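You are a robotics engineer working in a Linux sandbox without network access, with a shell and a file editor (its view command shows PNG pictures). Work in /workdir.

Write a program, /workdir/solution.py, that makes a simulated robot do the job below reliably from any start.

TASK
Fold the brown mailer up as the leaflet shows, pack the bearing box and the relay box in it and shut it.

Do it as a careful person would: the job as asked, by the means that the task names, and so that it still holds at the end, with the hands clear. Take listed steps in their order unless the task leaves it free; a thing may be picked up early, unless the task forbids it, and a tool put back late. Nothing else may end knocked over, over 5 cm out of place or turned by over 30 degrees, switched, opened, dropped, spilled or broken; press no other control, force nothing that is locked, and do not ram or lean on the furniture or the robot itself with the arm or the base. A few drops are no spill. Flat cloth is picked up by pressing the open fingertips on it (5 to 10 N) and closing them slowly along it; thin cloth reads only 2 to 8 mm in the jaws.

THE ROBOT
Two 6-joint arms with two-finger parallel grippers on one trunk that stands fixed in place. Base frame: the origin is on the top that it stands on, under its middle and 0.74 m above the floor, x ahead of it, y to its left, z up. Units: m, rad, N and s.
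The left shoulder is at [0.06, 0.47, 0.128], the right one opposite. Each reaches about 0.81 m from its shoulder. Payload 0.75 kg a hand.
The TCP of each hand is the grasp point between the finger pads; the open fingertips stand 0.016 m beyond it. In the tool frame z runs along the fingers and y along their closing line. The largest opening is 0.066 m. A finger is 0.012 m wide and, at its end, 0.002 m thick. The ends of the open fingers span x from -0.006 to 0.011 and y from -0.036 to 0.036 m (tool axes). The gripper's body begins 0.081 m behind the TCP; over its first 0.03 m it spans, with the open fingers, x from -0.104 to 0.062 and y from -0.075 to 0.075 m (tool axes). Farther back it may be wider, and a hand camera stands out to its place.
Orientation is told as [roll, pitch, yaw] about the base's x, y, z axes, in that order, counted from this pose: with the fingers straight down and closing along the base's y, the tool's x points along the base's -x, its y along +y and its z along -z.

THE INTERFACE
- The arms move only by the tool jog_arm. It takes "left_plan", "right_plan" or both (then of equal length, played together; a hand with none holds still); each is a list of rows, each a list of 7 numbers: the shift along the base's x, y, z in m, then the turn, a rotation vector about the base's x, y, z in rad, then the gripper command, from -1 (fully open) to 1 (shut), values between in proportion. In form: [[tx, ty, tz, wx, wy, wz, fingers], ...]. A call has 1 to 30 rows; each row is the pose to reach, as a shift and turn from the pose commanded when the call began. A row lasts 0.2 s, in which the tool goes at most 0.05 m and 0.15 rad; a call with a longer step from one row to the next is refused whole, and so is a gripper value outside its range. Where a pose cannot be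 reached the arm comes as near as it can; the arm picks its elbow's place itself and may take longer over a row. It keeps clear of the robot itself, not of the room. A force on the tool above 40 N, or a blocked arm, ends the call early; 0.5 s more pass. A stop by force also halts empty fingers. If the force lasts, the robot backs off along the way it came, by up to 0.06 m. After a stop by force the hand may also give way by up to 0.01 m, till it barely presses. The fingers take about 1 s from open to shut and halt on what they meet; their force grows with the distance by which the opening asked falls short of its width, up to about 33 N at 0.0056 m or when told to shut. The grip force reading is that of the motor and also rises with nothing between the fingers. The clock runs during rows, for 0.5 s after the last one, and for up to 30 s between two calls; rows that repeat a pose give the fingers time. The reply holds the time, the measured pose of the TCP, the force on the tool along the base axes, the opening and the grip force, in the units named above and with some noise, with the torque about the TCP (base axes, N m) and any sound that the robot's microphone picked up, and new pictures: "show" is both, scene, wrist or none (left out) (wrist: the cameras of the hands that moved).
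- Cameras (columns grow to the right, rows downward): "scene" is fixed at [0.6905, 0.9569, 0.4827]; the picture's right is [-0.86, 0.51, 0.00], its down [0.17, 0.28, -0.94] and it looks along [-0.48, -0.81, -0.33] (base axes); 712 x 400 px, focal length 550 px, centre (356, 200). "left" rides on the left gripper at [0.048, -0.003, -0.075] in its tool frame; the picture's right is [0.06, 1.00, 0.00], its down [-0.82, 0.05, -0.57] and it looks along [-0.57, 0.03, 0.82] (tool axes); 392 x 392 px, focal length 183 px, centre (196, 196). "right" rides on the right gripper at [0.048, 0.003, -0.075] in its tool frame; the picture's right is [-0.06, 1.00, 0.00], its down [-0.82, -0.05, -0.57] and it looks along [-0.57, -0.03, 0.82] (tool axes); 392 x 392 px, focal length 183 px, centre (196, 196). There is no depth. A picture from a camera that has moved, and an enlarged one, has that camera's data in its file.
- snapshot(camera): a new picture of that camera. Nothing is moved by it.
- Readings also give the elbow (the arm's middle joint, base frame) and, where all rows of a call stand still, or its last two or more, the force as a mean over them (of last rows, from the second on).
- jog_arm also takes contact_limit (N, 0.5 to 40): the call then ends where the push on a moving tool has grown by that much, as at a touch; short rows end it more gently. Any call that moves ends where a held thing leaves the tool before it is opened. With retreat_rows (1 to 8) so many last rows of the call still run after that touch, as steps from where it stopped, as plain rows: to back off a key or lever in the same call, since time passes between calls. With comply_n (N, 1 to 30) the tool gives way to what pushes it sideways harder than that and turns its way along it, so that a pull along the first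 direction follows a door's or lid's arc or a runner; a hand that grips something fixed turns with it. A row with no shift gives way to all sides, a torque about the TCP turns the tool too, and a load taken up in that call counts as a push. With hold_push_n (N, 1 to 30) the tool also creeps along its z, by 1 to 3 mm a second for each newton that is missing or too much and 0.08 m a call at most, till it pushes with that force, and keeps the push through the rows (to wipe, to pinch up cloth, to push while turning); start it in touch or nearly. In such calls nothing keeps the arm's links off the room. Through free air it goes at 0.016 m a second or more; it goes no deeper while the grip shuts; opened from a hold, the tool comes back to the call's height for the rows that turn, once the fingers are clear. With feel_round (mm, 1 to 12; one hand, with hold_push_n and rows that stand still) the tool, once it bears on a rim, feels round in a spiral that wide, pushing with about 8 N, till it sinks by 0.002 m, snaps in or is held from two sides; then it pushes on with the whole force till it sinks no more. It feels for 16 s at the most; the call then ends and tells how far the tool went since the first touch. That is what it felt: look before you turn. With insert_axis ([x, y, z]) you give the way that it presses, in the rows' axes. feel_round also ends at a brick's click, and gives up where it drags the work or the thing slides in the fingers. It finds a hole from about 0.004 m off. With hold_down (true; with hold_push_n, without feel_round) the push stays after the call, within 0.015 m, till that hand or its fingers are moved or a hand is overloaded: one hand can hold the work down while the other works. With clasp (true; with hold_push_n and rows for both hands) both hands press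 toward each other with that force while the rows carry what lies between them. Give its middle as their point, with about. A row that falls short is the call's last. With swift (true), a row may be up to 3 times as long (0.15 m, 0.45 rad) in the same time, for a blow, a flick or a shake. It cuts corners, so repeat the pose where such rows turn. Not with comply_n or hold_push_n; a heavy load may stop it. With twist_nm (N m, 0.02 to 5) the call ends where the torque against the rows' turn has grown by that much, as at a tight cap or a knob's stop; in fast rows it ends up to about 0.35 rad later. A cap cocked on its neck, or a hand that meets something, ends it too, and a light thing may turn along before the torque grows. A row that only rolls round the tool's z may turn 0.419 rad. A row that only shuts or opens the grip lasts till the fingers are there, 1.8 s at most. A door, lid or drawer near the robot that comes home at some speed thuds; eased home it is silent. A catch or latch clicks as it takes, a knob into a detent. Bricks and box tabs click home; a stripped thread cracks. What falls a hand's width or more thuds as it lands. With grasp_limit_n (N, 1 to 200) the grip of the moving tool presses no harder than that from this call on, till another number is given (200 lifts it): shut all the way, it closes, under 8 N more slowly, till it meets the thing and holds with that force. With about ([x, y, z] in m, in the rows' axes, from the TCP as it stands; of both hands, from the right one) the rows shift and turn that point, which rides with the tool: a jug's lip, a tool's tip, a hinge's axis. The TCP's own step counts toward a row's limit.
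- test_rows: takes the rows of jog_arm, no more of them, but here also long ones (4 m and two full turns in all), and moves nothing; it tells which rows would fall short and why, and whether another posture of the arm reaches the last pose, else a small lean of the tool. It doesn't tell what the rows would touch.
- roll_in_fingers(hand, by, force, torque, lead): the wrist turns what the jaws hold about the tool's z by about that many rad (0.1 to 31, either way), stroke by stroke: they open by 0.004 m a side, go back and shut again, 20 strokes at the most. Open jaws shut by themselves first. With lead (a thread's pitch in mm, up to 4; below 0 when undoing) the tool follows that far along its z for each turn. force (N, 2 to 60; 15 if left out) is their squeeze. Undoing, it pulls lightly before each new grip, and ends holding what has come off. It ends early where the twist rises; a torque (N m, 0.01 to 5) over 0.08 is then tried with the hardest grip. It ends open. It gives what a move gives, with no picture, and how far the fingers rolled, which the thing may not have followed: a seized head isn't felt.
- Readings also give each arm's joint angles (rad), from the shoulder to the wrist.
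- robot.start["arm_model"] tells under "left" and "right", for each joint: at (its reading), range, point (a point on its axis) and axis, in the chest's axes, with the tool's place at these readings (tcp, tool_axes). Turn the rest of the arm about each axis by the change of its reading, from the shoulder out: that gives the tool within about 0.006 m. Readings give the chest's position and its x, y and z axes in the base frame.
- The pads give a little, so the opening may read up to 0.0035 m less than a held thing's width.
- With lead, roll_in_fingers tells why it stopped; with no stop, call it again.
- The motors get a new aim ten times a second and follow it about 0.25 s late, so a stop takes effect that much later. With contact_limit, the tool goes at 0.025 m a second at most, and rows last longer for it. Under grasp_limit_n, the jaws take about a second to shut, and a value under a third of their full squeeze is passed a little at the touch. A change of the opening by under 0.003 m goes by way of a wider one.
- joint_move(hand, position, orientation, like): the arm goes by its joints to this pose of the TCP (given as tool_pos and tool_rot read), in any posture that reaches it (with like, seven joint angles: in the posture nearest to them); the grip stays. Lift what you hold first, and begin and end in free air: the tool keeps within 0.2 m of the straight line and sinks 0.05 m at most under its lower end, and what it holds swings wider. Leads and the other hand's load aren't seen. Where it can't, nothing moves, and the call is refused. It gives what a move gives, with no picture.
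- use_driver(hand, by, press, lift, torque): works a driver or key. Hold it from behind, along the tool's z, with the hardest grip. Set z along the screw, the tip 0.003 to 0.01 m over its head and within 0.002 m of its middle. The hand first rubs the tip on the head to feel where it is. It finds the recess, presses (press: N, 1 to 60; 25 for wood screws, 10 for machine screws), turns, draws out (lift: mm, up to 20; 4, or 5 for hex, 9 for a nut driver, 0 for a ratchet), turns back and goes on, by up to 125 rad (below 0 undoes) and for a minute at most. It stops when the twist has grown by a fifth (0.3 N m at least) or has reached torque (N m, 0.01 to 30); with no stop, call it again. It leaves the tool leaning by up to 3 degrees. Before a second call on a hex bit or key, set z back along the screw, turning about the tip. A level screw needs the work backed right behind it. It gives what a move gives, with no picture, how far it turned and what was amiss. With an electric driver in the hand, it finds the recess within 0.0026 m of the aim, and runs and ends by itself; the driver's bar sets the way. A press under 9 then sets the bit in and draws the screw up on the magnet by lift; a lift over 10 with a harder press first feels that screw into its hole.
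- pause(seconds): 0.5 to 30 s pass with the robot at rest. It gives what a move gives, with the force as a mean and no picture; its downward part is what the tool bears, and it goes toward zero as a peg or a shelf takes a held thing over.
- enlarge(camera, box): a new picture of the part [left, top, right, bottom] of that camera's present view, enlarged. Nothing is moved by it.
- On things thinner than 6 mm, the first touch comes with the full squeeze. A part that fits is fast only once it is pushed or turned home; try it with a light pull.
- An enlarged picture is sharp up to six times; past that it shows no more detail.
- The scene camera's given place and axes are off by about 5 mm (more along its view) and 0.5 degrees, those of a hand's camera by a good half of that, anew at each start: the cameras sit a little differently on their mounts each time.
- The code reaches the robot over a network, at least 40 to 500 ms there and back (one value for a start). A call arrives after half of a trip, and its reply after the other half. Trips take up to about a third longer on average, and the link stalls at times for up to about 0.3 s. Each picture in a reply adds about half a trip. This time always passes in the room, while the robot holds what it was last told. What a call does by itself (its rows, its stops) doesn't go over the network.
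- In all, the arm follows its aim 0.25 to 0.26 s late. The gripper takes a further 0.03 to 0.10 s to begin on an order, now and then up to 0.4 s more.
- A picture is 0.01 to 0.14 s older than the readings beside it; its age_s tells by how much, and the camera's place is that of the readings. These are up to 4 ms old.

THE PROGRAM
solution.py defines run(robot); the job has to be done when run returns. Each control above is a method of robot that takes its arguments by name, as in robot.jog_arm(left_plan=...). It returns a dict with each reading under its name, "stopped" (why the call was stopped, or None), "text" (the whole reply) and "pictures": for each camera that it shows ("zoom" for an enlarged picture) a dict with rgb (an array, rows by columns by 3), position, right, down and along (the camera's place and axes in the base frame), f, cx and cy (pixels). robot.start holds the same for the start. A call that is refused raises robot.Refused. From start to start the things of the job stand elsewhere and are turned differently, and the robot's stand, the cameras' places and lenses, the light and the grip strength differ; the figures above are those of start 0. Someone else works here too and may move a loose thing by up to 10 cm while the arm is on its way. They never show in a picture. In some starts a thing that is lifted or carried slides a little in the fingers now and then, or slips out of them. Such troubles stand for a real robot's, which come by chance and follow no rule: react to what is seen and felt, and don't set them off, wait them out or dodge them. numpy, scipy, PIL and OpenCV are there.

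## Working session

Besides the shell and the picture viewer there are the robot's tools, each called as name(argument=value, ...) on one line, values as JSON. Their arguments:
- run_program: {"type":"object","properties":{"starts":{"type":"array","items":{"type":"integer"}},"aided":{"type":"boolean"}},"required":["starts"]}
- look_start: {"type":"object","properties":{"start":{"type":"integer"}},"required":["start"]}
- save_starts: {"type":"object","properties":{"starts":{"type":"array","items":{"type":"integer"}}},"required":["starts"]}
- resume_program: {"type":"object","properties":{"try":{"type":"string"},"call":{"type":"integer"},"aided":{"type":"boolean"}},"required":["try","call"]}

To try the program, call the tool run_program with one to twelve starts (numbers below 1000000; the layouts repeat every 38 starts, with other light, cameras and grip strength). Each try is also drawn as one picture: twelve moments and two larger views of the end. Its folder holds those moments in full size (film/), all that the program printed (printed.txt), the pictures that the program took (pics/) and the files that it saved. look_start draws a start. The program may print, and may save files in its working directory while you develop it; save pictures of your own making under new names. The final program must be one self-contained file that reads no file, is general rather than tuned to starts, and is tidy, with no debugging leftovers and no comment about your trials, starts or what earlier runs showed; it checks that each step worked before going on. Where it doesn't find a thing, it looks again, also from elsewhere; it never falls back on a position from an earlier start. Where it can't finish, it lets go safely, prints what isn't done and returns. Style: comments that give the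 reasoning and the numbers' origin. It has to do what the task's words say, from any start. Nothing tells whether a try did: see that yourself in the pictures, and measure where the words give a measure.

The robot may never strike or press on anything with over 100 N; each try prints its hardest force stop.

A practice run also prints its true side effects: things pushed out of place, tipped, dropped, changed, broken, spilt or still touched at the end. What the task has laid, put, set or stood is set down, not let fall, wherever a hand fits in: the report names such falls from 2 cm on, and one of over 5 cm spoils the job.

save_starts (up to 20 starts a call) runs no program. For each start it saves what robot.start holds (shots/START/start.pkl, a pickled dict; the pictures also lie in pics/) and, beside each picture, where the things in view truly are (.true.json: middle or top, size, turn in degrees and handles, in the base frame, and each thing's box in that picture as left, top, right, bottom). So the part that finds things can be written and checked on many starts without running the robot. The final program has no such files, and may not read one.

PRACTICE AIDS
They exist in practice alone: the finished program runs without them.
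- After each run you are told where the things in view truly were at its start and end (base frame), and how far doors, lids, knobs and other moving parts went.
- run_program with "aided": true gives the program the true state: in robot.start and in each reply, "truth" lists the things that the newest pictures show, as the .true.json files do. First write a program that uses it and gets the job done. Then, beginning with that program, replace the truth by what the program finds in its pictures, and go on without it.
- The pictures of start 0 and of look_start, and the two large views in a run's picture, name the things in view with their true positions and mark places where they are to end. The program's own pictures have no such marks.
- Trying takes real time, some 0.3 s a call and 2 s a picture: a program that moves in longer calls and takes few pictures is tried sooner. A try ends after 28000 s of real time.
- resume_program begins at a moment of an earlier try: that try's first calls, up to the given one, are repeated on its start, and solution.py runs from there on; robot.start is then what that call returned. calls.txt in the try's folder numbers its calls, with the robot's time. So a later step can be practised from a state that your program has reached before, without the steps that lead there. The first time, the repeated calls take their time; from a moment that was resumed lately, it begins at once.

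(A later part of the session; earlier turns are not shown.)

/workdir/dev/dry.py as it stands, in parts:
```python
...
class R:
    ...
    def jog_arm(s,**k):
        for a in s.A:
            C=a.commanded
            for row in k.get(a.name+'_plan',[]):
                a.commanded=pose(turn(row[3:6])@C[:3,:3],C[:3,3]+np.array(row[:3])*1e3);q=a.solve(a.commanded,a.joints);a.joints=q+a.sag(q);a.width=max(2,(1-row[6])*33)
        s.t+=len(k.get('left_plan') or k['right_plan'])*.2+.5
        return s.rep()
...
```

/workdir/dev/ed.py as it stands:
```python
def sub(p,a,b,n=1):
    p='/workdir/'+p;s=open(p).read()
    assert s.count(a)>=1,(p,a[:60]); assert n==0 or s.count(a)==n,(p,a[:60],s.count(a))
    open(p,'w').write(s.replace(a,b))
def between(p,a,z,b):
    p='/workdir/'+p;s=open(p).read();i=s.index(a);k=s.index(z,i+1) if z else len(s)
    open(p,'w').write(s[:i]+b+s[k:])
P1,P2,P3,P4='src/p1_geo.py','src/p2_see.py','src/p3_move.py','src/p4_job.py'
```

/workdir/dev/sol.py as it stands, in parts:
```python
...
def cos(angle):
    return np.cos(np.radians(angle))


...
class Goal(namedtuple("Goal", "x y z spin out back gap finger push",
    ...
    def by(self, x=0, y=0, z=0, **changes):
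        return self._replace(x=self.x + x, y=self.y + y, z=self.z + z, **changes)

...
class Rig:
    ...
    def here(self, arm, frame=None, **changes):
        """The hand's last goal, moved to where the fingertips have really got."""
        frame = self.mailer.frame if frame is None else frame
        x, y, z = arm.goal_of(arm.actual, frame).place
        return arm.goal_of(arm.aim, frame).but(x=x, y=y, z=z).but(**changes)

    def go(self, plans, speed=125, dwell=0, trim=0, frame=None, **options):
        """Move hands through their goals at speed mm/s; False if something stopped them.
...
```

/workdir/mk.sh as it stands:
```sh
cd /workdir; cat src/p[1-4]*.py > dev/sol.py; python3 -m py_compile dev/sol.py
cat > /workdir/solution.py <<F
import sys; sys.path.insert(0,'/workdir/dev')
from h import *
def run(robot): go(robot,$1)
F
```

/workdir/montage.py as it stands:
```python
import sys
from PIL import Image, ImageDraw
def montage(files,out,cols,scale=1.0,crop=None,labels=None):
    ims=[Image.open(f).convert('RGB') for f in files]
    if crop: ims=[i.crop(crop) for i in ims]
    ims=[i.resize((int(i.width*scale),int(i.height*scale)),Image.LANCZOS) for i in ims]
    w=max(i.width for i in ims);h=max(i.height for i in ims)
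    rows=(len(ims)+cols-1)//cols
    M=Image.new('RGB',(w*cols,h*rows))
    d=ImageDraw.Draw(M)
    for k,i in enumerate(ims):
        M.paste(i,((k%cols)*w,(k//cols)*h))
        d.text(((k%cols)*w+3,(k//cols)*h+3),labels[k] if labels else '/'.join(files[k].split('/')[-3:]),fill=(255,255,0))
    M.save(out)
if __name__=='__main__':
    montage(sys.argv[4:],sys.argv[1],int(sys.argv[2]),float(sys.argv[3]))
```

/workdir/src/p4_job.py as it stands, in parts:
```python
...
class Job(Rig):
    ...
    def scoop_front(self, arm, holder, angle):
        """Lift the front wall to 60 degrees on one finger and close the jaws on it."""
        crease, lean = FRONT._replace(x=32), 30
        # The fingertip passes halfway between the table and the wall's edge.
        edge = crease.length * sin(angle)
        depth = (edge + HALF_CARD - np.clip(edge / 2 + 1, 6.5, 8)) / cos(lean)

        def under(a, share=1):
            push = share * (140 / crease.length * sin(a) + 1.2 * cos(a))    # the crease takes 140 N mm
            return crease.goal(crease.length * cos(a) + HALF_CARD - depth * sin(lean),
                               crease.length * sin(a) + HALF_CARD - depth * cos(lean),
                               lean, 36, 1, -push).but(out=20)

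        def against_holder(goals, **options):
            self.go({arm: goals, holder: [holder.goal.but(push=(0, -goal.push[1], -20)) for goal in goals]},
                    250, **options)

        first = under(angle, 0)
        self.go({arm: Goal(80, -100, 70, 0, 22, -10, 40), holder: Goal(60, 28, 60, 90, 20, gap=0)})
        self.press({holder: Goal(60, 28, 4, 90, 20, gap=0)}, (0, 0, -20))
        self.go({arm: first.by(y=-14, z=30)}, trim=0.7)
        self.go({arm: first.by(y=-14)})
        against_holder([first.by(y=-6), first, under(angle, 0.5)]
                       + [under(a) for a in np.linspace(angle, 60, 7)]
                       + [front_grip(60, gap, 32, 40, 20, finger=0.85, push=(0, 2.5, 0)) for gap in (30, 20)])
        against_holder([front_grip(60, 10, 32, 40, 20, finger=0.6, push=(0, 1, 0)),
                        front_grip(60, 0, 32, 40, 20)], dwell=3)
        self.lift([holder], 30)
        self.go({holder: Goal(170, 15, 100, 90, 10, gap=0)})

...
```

View /tmp/m.png

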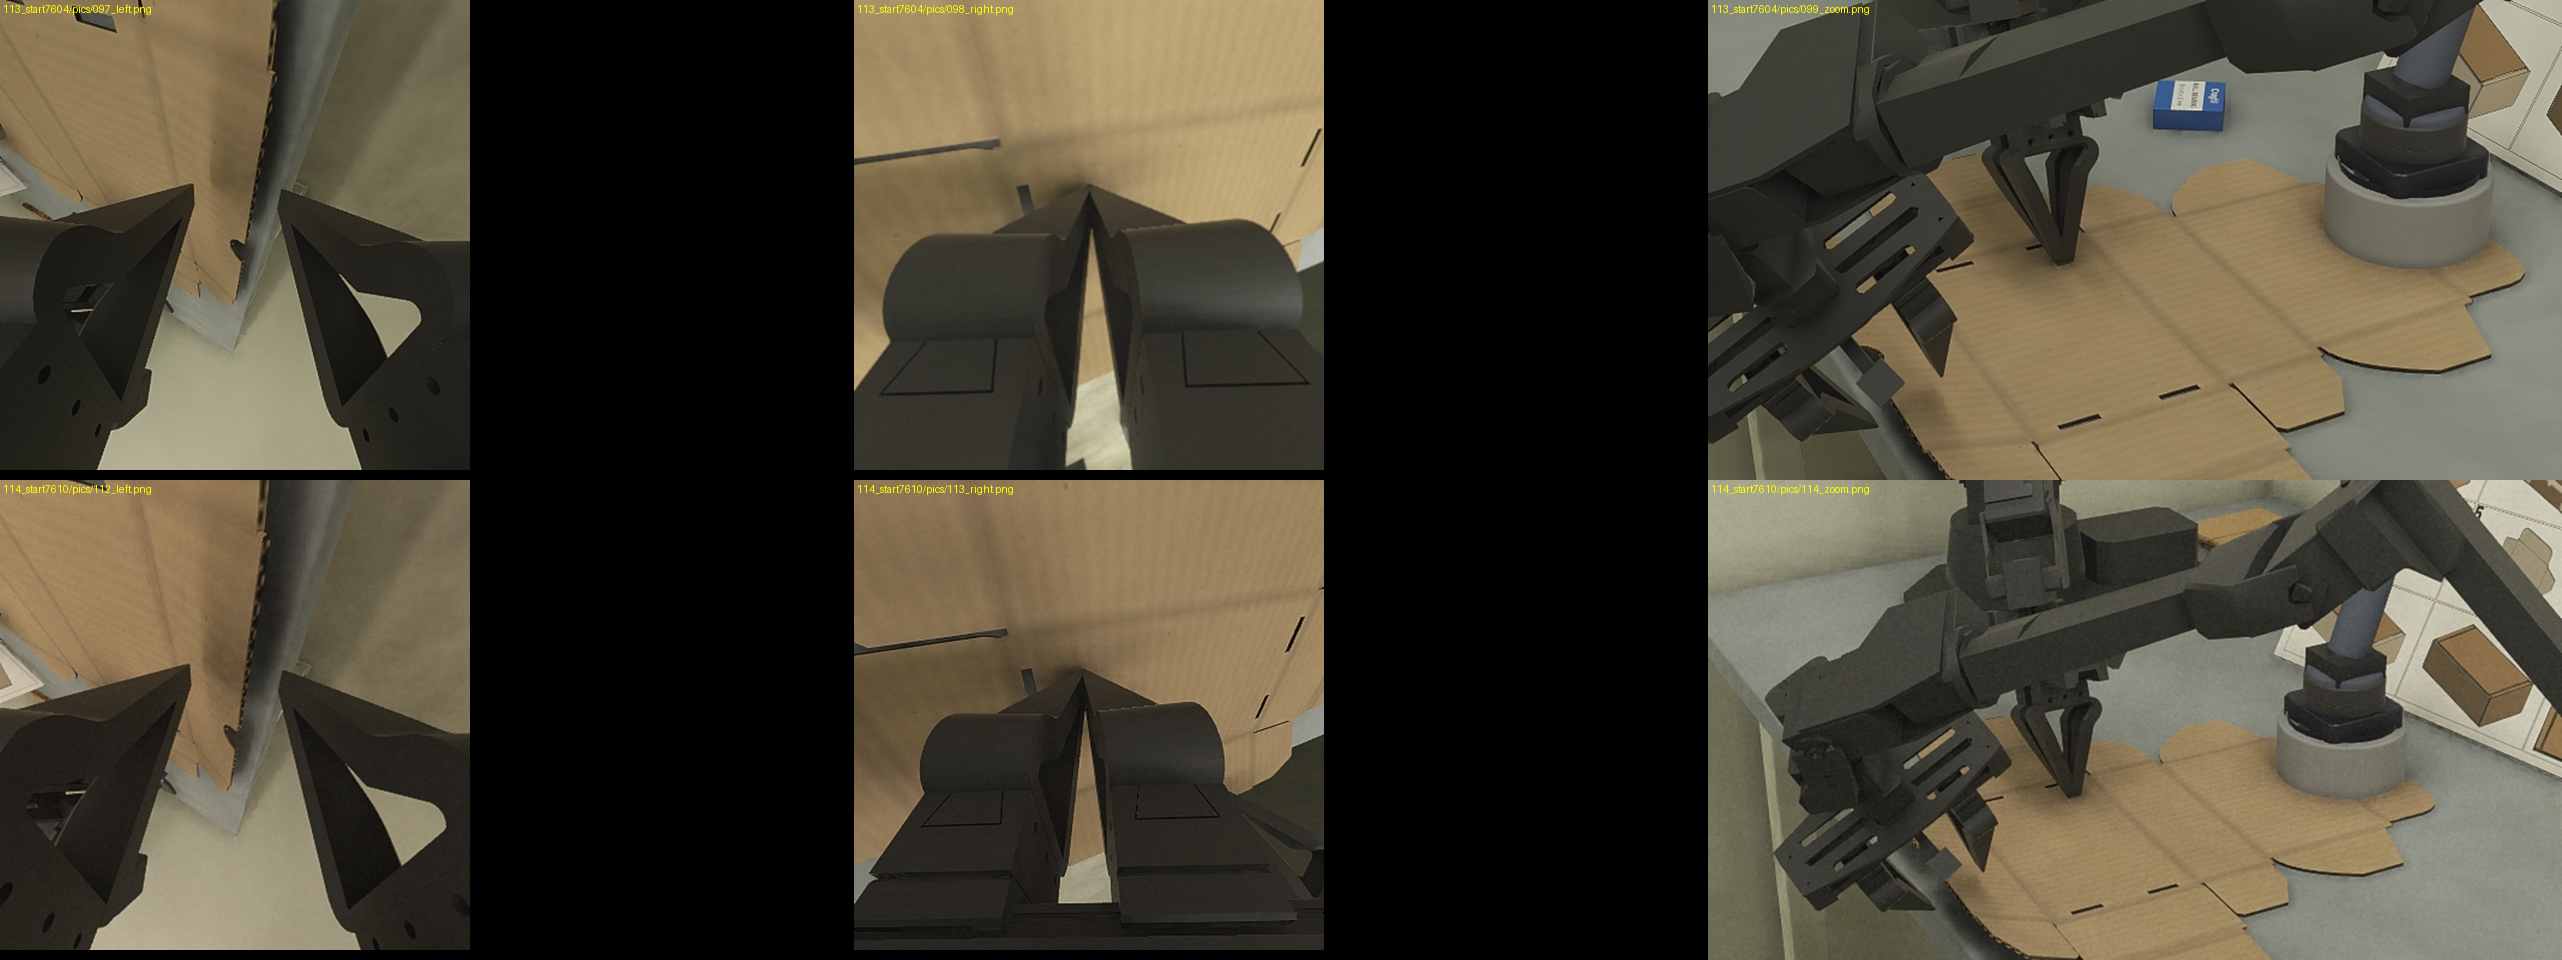

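```bash
cd /workdir && cat dev/h.py; cat > solution.py <<'E'
import numpy as np
def run(robot):
    print(robot.start["text"][:330])
    robot.enlarge(camera="left", box=[150,110,290,250])
    robot.enlarge(camera="scene", box=[220,230,330,300])
    g=1-2*36/66
    for k in range(6):
        r=robot.jog_arm(left_plan=[[-0.004,0,0,0,0,0,g]]*2)
        print(k, r["left_tool_pos"], r["left_force"], r["stopped"])
    robot.enlarge(camera="left", box=[150,110,290,250])
    robot.enlarge(camera="scene", box=[220,230,330,300])
E
```

```text
import sys,pickle,glob,time,traceback
import sol
from sol import *
np.set_printoptions(precision=1,suppress=True,linewidth=200)
TN={'front wall':'front','back wall':'back','lid':'lid','tuck flap':'flap'}
for a,b in(('right','+'),('left','-')):
    for c,d in(('front ear','front ear'),('back ear','back ear'),('lid wing','wing'),('outer wall','outer'),('wall top','top'),('inner wall','inner')): TN[a+' '+c]=d+b
def sh(k): return k.replace('ront ','').replace('ack e','e')
class Dev(Job):
    cheat=False;holder=None
    def __init__(s,robot):
        s.n=0;s.tang={};s.things={};s.shown={};s.Mt=None;s.pics={};s.note(robot.start);s.Ms=s.Mt;super().__init__(robot)
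    def __getstate__(s): return {k:v for k,v in s.__dict__.items() if k not in('robot','r')}
    def note(s,r):
        if 'truth' not in r: return
        s.fresh=[]
        for t in r['truth']:
            n=t['name'].replace('brown mailer ','')
            if n in TN: s.tang[TN[n]]=t['now'];s.fresh.append(TN[n])
            else: s.things[n]=t
            if n=='brown mailer': s.Mt=on_table(t['centre'][0]*1e3,t['centre'][1]*1e3,t['yaw']);s.tilt=t.get('tilt')
    def call(s,c,**k):
        r=super().call(c,**k);s.n+=1;s.note(r);s.r=r
        extra=[l for l in r['text'].split('\n') if not l.startswith(('left_','right_','chest','time_s','stops so far','hardest')) and 'joints allow' not in l] if c in('jog_arm','pause') else []
        st=[f for f in traceback.extract_stack() if f.filename.endswith('sol.py') and f.name not in('go','play','call','<lambda>')]
        w='/'.join('%s:%d'%(f.name,f.lineno) for f in st[-2:])
        if extra and not re.search('click, click|lock_tabs.*left the tool',w+str(extra)): s.k=getattr(s,'k',0)+1;s.k<9 and print('  !!',s.n,w,[e[:90] for e in extra])
        if c in('jog_arm','pause'):
            s.t=r['time_s'];F=s.mailer.frame;o=[]
            for a in s.arms:
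                if a.name+'_plan' in k:
                    p=a.goal_of(a.actual,F).place;q=a.goal_of(a.aim,F).place
                    o.append('%s%s e%s F%s w%.0f'%(a.mark,p.round().astype(int),(p-q).round().astype(int),(np.array(r[a.name+'_force'])@F[:3,:3]*[a.side,1,1]).round().astype(int),a.width))
                    if a.joints[1]<-.27: print('  posture',s.n,w,a.joints[1].round(2))
            ch=' '.join('%s=%.0f'%(sh(n),v) for n,v in s.tang.items() if abs(v-s.shown.get(n,0))>=1.5 and not s.shown.update({n:v}))
            if s.Mt is not None:
                D=inverse(s.Ms)@s.Mt
                if norm(D[:2,3])>1.9 or abs(yaw_of(D))>1.1 or s.tilt: ch+=' dM(%.0f %.0f %.0f) t%s'%(*D[:2,3],yaw_of(D),s.tilt);s.Ms=s.Mt
            print(s.n,w,*o,'|',ch,*['!!']*len(extra),file=LOG)
        else: s.pics[k['camera']]=list(r['pictures'].values())[0]
        return r
    def hand_view(s,arm):
        v=super().hand_view(arm);v.src=(s.pics[arm.name],v.camera,v.tone,s.other(arm).hulls()[:1]);return v
    def scene_view(s,m=None):
        v=super().scene_view(m);v.src=(s.pics['scene'],v.camera,v.tone,s.left.hulls()+s.right.hulls());return v
def go(robot,src=None,first=0,last=99,cheat=False,fn=None):
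    global LOG
    sys.stdout=open('out.txt','w',buffering=1);LOG=open('log.txt','w',buffering=1)
    if src:
        import os
        c=[pickle.load(open(f,'rb')) for f in glob.glob('/workdir/runs/%s/state_%02d_*'%(src,first-1))]
        j=min(c,key=lambda j:norm(j.left.reading[:3,3]-np.array(robot.start['left_tool_pos'])*1e3)+norm(j.right.reading[:3,3]-np.array(robot.start['right_tool_pos'])*1e3)+abs(j.t-robot.start['time_s']))
        j.robot=robot;j.note(robot.start)
        for a in j.arms: a.read(robot.start)
    else: j=Dev(robot)
    m0,f0=sol.recognise,sol.find_item
    def match(views,guess,expected,*a):
        t=time.process_time();m,q=m0(views,guess,expected,*a);t=time.process_time()-t
        pickle.dump(dict(views=[v.src for v in views],guess=guess,expected=expected,args=a,Mt=j.Mt,tang=dict(j.tang),est=m,D=getattr(j,'D',None)),open('look_%03d.pkl'%j.n,'wb'))
        o='look %d q%.2f %.0fs M(%.0f %.0f %.0f) '%(j.n,q,t,*m.frame[:2,3],yaw_of(m.frame))+' '.join('%s=%.0f'%(sh(n),m.angles[n]) for n in expected)
        if j.Mt is not None:
            D=inverse(j.D@j.Mt)@m.frame
            o+=' err(%.1f %.1f %.1f) '%(*D[:2,3],yaw_of(D))+' '.join('%s:%.0f/%.0f'%(sh(n),m.angles[n],v) for n,v in j.tang.items() if abs(v-m.angles[n])>3.5)
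            if cheat:
                if norm(D[:2,3])>2.5 or abs(yaw_of(D))>1.3: m=Mailer(j.D@j.Mt,m.angles)
                m=m.folded({n:(v if abs(v)>1 else 0) for n,v in j.tang.items()});q=1
        print(o,file=LOG);return m,q
    def find_item(view,item,zone,*a):
        r=f0(view,item,zone,*a);t=j.things.get(item.name)
        pickle.dump(dict(view=view.src,item=item,args=a,true=t),open('item_%03d.pkl'%j.n,'wb'))
        print('item',j.n,item.name[:5],r and 'm%.1f %s %.0f'%r,t and r and 'err %s %.0f'%(r.place-j.D[:2,3]-np.array(t['centre'][:2])*1e3,wrap(r.yaw-t['yaw'],90)),t and t['centre'],t and t.get('tilt') or '',file=LOG)
        return r
    sol.recognise=match;sol.find_item=find_item
    if fn: return fn(j)
    for i,(name,f) in enumerate(j.steps()):
        if not first<=i<=last: continue
        print('==',i,name,file=LOG)
        j.stops=0
        try: f()
        except Exception as e:
            print('FAILED',i,name,j.n,repr(e))
            if not isinstance(e,Failed): traceback.print_exc(file=sys.stdout)
            j.scene_view();return
        if i==0 and j.Mt is not None:
            j.D=pose(np.eye(3),j.mailer.frame[:3,3]-j.Mt[:3,3]);print('cal',j.D[:2,3],'%.1f'%wrap(yaw_of(j.mailer.frame)-yaw_of(j.Mt)),*[x for a in j.arms for x in((a.offsets*1e3).round().astype(int),a.mount[:3,3])])
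        j.wait(.5);pickle.dump(j,open('state_%02d_%d.pkl'%(i,j.n),'wb'));print('ok%d@%d'%(i,j.n),end=' ',flush=True)
    if last>50: j.withdraw()
    j.scene_view();print('DONE t=%.0f'%j.t)
```

resume_program(try="112_start7604", call=77)

```text
start 7604: the program ran to its end; ended at 122 s after 10 calls; force stops 0; side effects: spares mailer is still touched; picture: runs/115_start7604/film.png
truly, at the start (base frame, m): brown mailer middle [0.229, -0.033, 0.002], turned 63.0 degrees; bearing box middle [0.037, -0.208, 0.008], turned 58.0 degrees; brown mailer inside top [0.225, -0.032, 0.003], turned 63.0 degrees; relay box middle [0.181, 0.291, 0.009], turned -88.0 degrees; brown mailer right inner wall middle [0.314, 0.134, 0.002], turned to 0.0 degrees (shut 90.0, open 0.0); brown mailer right wall top middle [0.299, 0.106, 0.002], turned to 0.0 degrees (shut 90.0, open 0.0); brown mailer right outer wall middle [0.285, 0.076, 0.002], turned to -0.0 degrees (shut 90.0, open 0.0); brown mailer right front ear middle [0.354, 0.031, 0.002], turned to -0.0 degrees (shut 90.0, open 0.0); brown mailer right back ear middle [0.207, 0.105, 0.002], turned to 0.0 degrees (shut 90.0, open 0.0); brown mailer front wall middle [0.303, -0.071, 0.002], turned to 0.0 degrees (shut 90.0, open 0.0); brown mailer left front ear middle [0.251, -0.172, 0.002], turned to -0.0 degrees (shut 90.0, open 0.0); brown mailer left outer wall middle [0.173, -0.143, 0.002], turned to -0.0 degrees (shut 90.0, open 0.0); brown mailer right lid wing middle [0.128, 0.134, 0.002], turned to 0.0 degrees (shut 90.0, open 0.0); brown mailer back wall middle [0.154, 0.004, 0.002], turned to -0.0 degrees (shut 90.0, open 0.0); brown mailer left wall top middle [0.159, -0.172, 0.002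], turned to 0.0 degrees (shut 90.0, open 0.0); brown mailer left inner wall middle [0.144, -0.201, 0.002], turned to 0.0 degrees (shut 90.0, open 0.0)
truly, at the end (base frame, m): brown mailer middle [0.233, 0.003, 0.002], turned 90.0 degrees; bearing box middle [0.037, -0.208, 0.008], turned 58.0 degrees; brown mailer inside top [0.229, 0.003, 0.003], turned 90.0 degrees; relay box middle [0.181, 0.291, 0.009], turned -88.0 degrees; brown mailer front wall middle [0.315, 0.003, 0.007], turned to 11.7 degrees (shut 90.0, open 0.0); brown mailer left outer wall middle [0.232, -0.12, 0.002], turned to 0.0 degrees (shut 90.0, open 0.0); brown mailer left back ear middle [0.15, -0.11, 0.002], turned to 0.1 degrees (shut 90.0, open 0.0); brown mailer right front ear middle [0.315, 0.116, 0.007], turned to 0.1 degrees (shut 90.0, open 0.0); brown mailer back wall middle [0.149, 0.004, 0.002], turned to 0.0 degrees (shut 90.0, open 0.0); brown mailer left wall top middle [0.231, -0.153, 0.002], turned to 0.7 degrees (shut 90.0, open 0.0); brown mailer left front ear middle [0.313, -0.111, 0.007], turned to 0.1 degrees (shut 90.0, open 0.0); brown mailer left inner wall middle [0.231, -0.185, 0.002], turned to -0.0 degrees (shut 90.0, open 0.0); brown mailer right outer wall middle [0.234, 0.126, 0.002], turned to 0.3 degrees (shut 90.0, open 0.0); brown mailer left lid wing middle [0.066, -0.099, 0.002], turned to 0.0 degrees (shut 90.0, open 0.0); brown mailer lid middle [0.067, 0.005, 0.002], turned to 0.0 degrees (shut 90.0, open 0.0); brown mailer right wall top middle [0.234, 0.159, 0.002], turned to 0.5 degrees (shut 90.0, open 0.0)
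truly, parts that move: brown mailer right inner wall turns from 90 (shut) to 0 (open) degrees: 0 at the start, 0 to 0 on the way, -0 at the end; brown mailer right wall top turns from 90 (shut) to 0 (open) degrees: 0 at the start, 0 to 0.6 on the way, 0.5 at the end; brown mailer right outer wall turns from 90 (shut) to 0 (open) degrees: -0 at the start, -0.1 to 0.3 on the way, 0.3 at the end; brown mailer right front ear turns from 90 (shut) to 0 (open) degrees: -0 at the start, -0 to 0.1 on the way, 0.1 at the end; brown mailer right back ear turns from 90 (shut) to 0 (open) degrees: 0 at the start, 0 to 0.2 on the way, 0.2 at the end; brown mailer front wall turns from 90 (shut) to 0 (open) degrees: 0 at the start, 0 to 12 on the way, 11.7 at the end; brown mailer left front ear turns from 90 (shut) to 0 (open) degrees: -0 at the start, -0 to 0.1 on the way, 0.1 at the end; brown mailer left outer wall turns from 90 (shut) to 0 (open) degrees: -0 at the start, -0.1 to -0 on the way, 0 at the end
time_s: 115.1
left_tool_pos: [0.3499, 0.0415, 0.0258]
left_tool_rot: [-0.59, -0.267, -1.347]
left_force: [1.0, -0.5, 5.5]
left_moment: [0.24, 0.15, -0.18]
left_grip_width: 0.0357
left_grip_force: 0.1
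left_joint angles: [0.749, 0.778, 0.0, 1.182, 0.634, 1.388, -0.867]
left_elbow: [0.2451, 0.2981, 0.3]
right_tool_pos: [0.2034, -0.
0 [0.3481, 0.0433, 0.0207] [8.5, -7.3, 1.1] None
1 [0.3479, 0.0447, 0.0175] [14.8, -12.0, -0.7] None
2 [0.3475, 0.045, 0.0173] [18.3, -15.1, -2.4] None
3 [0.3473, 0.0453, 0.0174] [20.9, -17.4, -4.4] None
4 [0.3469, 0.0458, 0.0175] [20.5, -16.9, -6.2] None
5 [0.3465, 0.0468, 0.0175] [26.6, -23.1, -7.3] None
```

```bash
cd /workdir && cat src/p[1-4]*.py > solution.py; python3 montage.py /tmp/m.png 2 0.9 $(ls runs/115_start7604/pics/*.png | tail -4)
```

```text
(no output)
```

View /tmp/m.png

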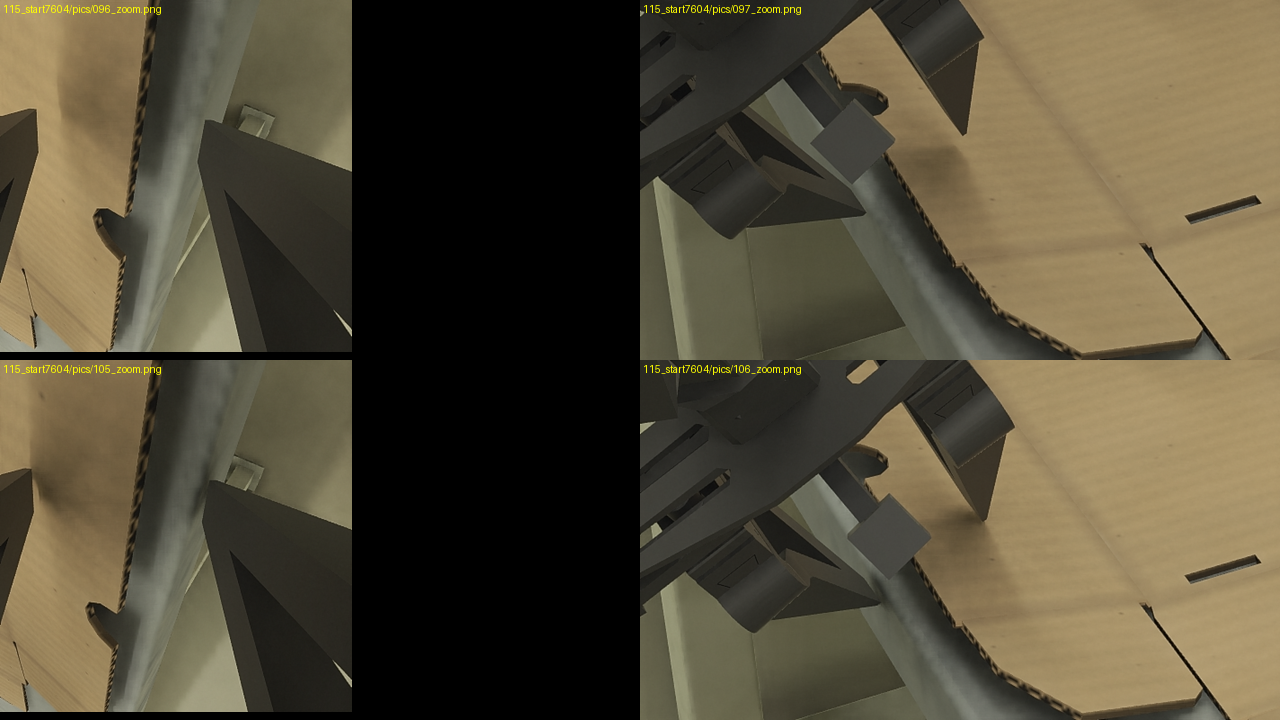

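```bash
cd /workdir && for f in $(ls -d runs/0[6-9]*_start* runs/10*_start*); do [ -f $f/log.txt ] && grep -a "fold_front:[0-9]*/scoop_front\|against_holder" $f/log.txt | grep -a " +\[" | sed -n '2,4p' | sed "s/.*scoop_front:[0-9]*//; s/\/against_holder:[0-9]*//; s/ -\[.*|//" | tr '\n' ' ' | sed "s|^|${f#runs/} |; s/$/\n/" | cut -c1-220; done | grep -a . | tail -24
```

```text
074_start95  +[  31 -121   40] e[-1  0  4] F[9 9 1] w36 |   +[  32 -123    8] e[ 0 -1  2] F[-2 -3  5] w36 |   +[ 35 -74  34] e[ 3  0 -2] F[12  7 -2] w21 front=55 dM(0 2 1) t0 
075_start76  +[  33 -121   41] e[1 1 4] F[11 10  0] w36 |   +[  30 -122    8] e[-2  0  1] F[-2 -3  4] w36 |   +[ 33 -73  35] e[ 1  1 -1] F[14  8 -1] w20 front=58 dM(0 2 -0) t0 
075_start77  +[  32 -120   39] e[0 0 2] F[10 12  0] w36 |   +[  30 -123    8] e[-2 -2  2] F[-2 -2  4] w36 |   +[ 34 -71  35] e[ 2  3 -1] F[10  8 -2] w20 front=58 dM(1 3 1) t0 
075_start82  +[  32 -121   38] e[ 0 -1  1] F[12 11  0] w36 |   +[  31 -120    9] e[-1  0  3] F[-1 -2  5] w36 |   +[ 34 -70  35] e[ 2  4 -1] F[12  8 -2] w21 front=58 dM(-1 2 1) t0 
075_start84  +[  32 -125   42] e[0 0 5] F[10 10  1] w36 |   +[  31 -126    7] e[-1 -1  1] F[-2 -1  5] w36 |   +[ 35 -76  35] e[ 3 -2 -1] F[9 7 0] w20 front=54 dM(-0 2 1) t0 
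075_start85  +[  35 -120   40] e[ 3 -1  3] F[ 9 12  0] w36 |   +[  29 -117    7] e[-3  2  1] F[-1 -2  5] w36 |   +[ 32 -73  32] e[ 0  1 -4] F[12  8 -1] w21 front=55 dM(-0 2 1) t0 
075_start94  +[  31 -126   41] e[-1 -1  4] F[10  9  0] w36 |   +[  32 -125    7] e[0 0 1] F[-1 -2  4] w36 |   +[ 35 -73  35] e[ 3  1 -1] F[10  6  0] w21 front=58 
076_start86  +[  32 -117   41] e[ 0 -1  4] F[11 13  0] w36 |   +[  33 -117    8] e[ 1 -1  1] F[-2 -3  4] w36 |   +[ 34 -70  31] e[ 2  4 -5] F[12 11 -3] w21 front=58 
076_start87  +[  30 -121   40] e[-2  0  4] F[10 12  0] w36 |   +[  33 -123    7] e[ 1 -2  1] F[-1 -1  4] w36 |   +[ 35 -73  33] e[ 3  1 -3] F[11  8 -2] w20 front=57 dM(1 2 2) t0 
076_start88  +[  32 -123   41] e[0 1 4] F[11 11  0] w37 |   +[  31 -123    6] e[-1  1  0] F[-1 -1  4] w37 |   +[ 35 -75  34] e[ 3 -1 -3] F[ 9  4 -2] w21 front=55 
076_start89  +[  33 -122   39] e[1 1 3] F[11 12  1] w36 |   +[  31 -125    7] e[-1 -2  0] F[-2 -2  4] w36 |   +[ 34 -76  36] e[ 2 -2 -1] F[8 4 1] w21 front=56 
076_start90  +[  32 -121   41] e[0 0 4] F[9 9 0] w36 |   +[  32 -121    7] e[0 0 0] F[-1 -1  4] w36 |   +[ 34 -73  34] e[ 2  1 -2] F[6 2 0] w21 front=56 
076_start91  +[  32 -122   39] e[0 0 3] F[11 13  1] w36 |   +[  30 -123    8] e[-2 -1  2] F[-3 -1  5] w36 |   +[ 34 -73  35] e[ 2  1 -1] F[7 2 0] w20 front=58 dM(0 1 2) t0 
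076_start92  +[  31 -122   39] e[-1  0  2] F[13 15  0] w36 |   +[  33 -122    5] e[ 1  0 -2] F[8 6 2] w36 |   +[ 35 -95  11] e[  3 -21 -25] F[12 12  2] w39 front=18 !! 
076_start93  +[  32 -123   41] e[ 0 -1  5] F[10 12  0] w36 |   +[  31 -123    7] e[-1  0  1] F[ 0 -1  5] w36 |   +[ 36 -74  33] e[ 4  0 -3] F[13  8 -1] w21 front=51 dM(1 2 2) t0 
077_start92  +[  32 -120   39] e[0 0 3] F[13 14 -1] w36 |  dM(-2 -1 1) t0  +[  30 -122    8] e[-2 -2  2] F[-2 -4  4] w36 |   +[ 35 -74  36] e[3 0 0] F[14 11 -1] w21 front=56 
085_start23  +[  32 -119   39] e[0 0 1] F[11 12  0] w36 |   +[  30 -119   10] e[-2 -1  2] F[-2 -2  4] w36 |   +[ 32 -71  36] e[0 3 0] F[10  7  1] w20 front=58 dM(1 2 1) t0 
085_start26  +[  32 -122   42] e[0 0 4] F[11 11  0] w36 |   +[  31 -122    9] e[-1  0  1] F[-2 -2  5] w36 |   +[ 34 -73  35] e[ 2  1 -1] F[13  8  0] w20 front=58 dM(-0 3 2) t0 
085_start33  +[  32 -124   42] e[ 0 -1  4] F[11 12  0] w36 |   +[  32 -123    9] e[0 0 1] F[-2 -1  4] w36 |   +[ 35 -73  34] e[ 3  1 -2] F[6 1 0] w21 front=54 dM(0 3 2) t0 
085_start37  +[  31 -121   40] e[-1 -1  2] F[11 11  0] w36 |   +[  30 -123    8] e[-2 -3  0] F[-2 -2  4] w36 |   +[ 34 -73  34] e[ 2  1 -2] F[13  8 -2] w20 front=58 dM(1 2 1) t0 
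085_start71  +[  29 -128   46] e[-3 -2 10] F[10 10  1] w36 |   +[  31 -126    9] e[-1  0  2] F[ 0 -1  5] w36 |   +[ 35 -74  37] e[3 0 1] F[10  5  0] w20 front=54 dM(2 4 2) t0 
085_start75  +[  32 -123   40] e[ 0 -1  2] F[12 11  0] w36 |   +[  32 -123   10] e[0 0 2] F[-1 -2  5] w36 |   +[ 34 -73  36] e[2 1 0] F[9 4 0] w21 front=58 
091_start3818  +[  33 -121   42] e[ 1 -1  4] F[10  9  0] w36 |   +[  31 -119    9] e[-1  1  1] F[ 0 -1  5] w36 |   +[ 35 -71  33] e[ 3  3 -3] F[12  6 -1] w20 front=59 dM(0 2 1) t0 
091_start3830  +[  31 -119   41] e[-1  1  3] F[12 12  0] w36 |   +[  31 -120    9] e[-1 -1  1] F[-3 -3  5] w36 |   +[ 35 -71  33] e[ 3  3 -3] F[ 9  6 -3] w21 front=56 dM(-0 2 2) t0 
```

```bash
cd /workdir && python3 - <<'E'
import sys; sys.path.insert(0,'dev')
from ed import *
sub(P4,"np.clip(edge / 2 + 1, 6.5, 8)) / cos(lean)","np.clip(edge / 2 + 1.5, 7, 9)) / cos(lean)")
sub(P4,"""        self.go({arm: first.by(y=-14, z=30)}, trim=0.7)
        self.go({arm: first.by(y=-14)})
        against_holder([first.by(y=-6), first, under(angle, 0.5)]
                       + [under(a) for a in np.linspace(angle, 60, 7)]
""","""        # A fingertip pushed along the table digs in: it comes down on a slope, and higher if it sticks.
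        for higher in (0, 2, 4):
            self.go({arm: [first.by(y=-34, z=34), first.by(y=-20, z=16)]}, dwell=1, trim=0.7)
            self.go({arm: [first.by(y=-7, z=1.5 + higher), first.by(z=higher)]}, 25)
            if self.here(arm).y > first.y - 5:
                break
        against_holder([under(angle, 0.5)] + [under(a) for a in np.linspace(angle, 60, 7)]
""")
E
sh mk.sh 'last=2'
```

```text
(no output)
```

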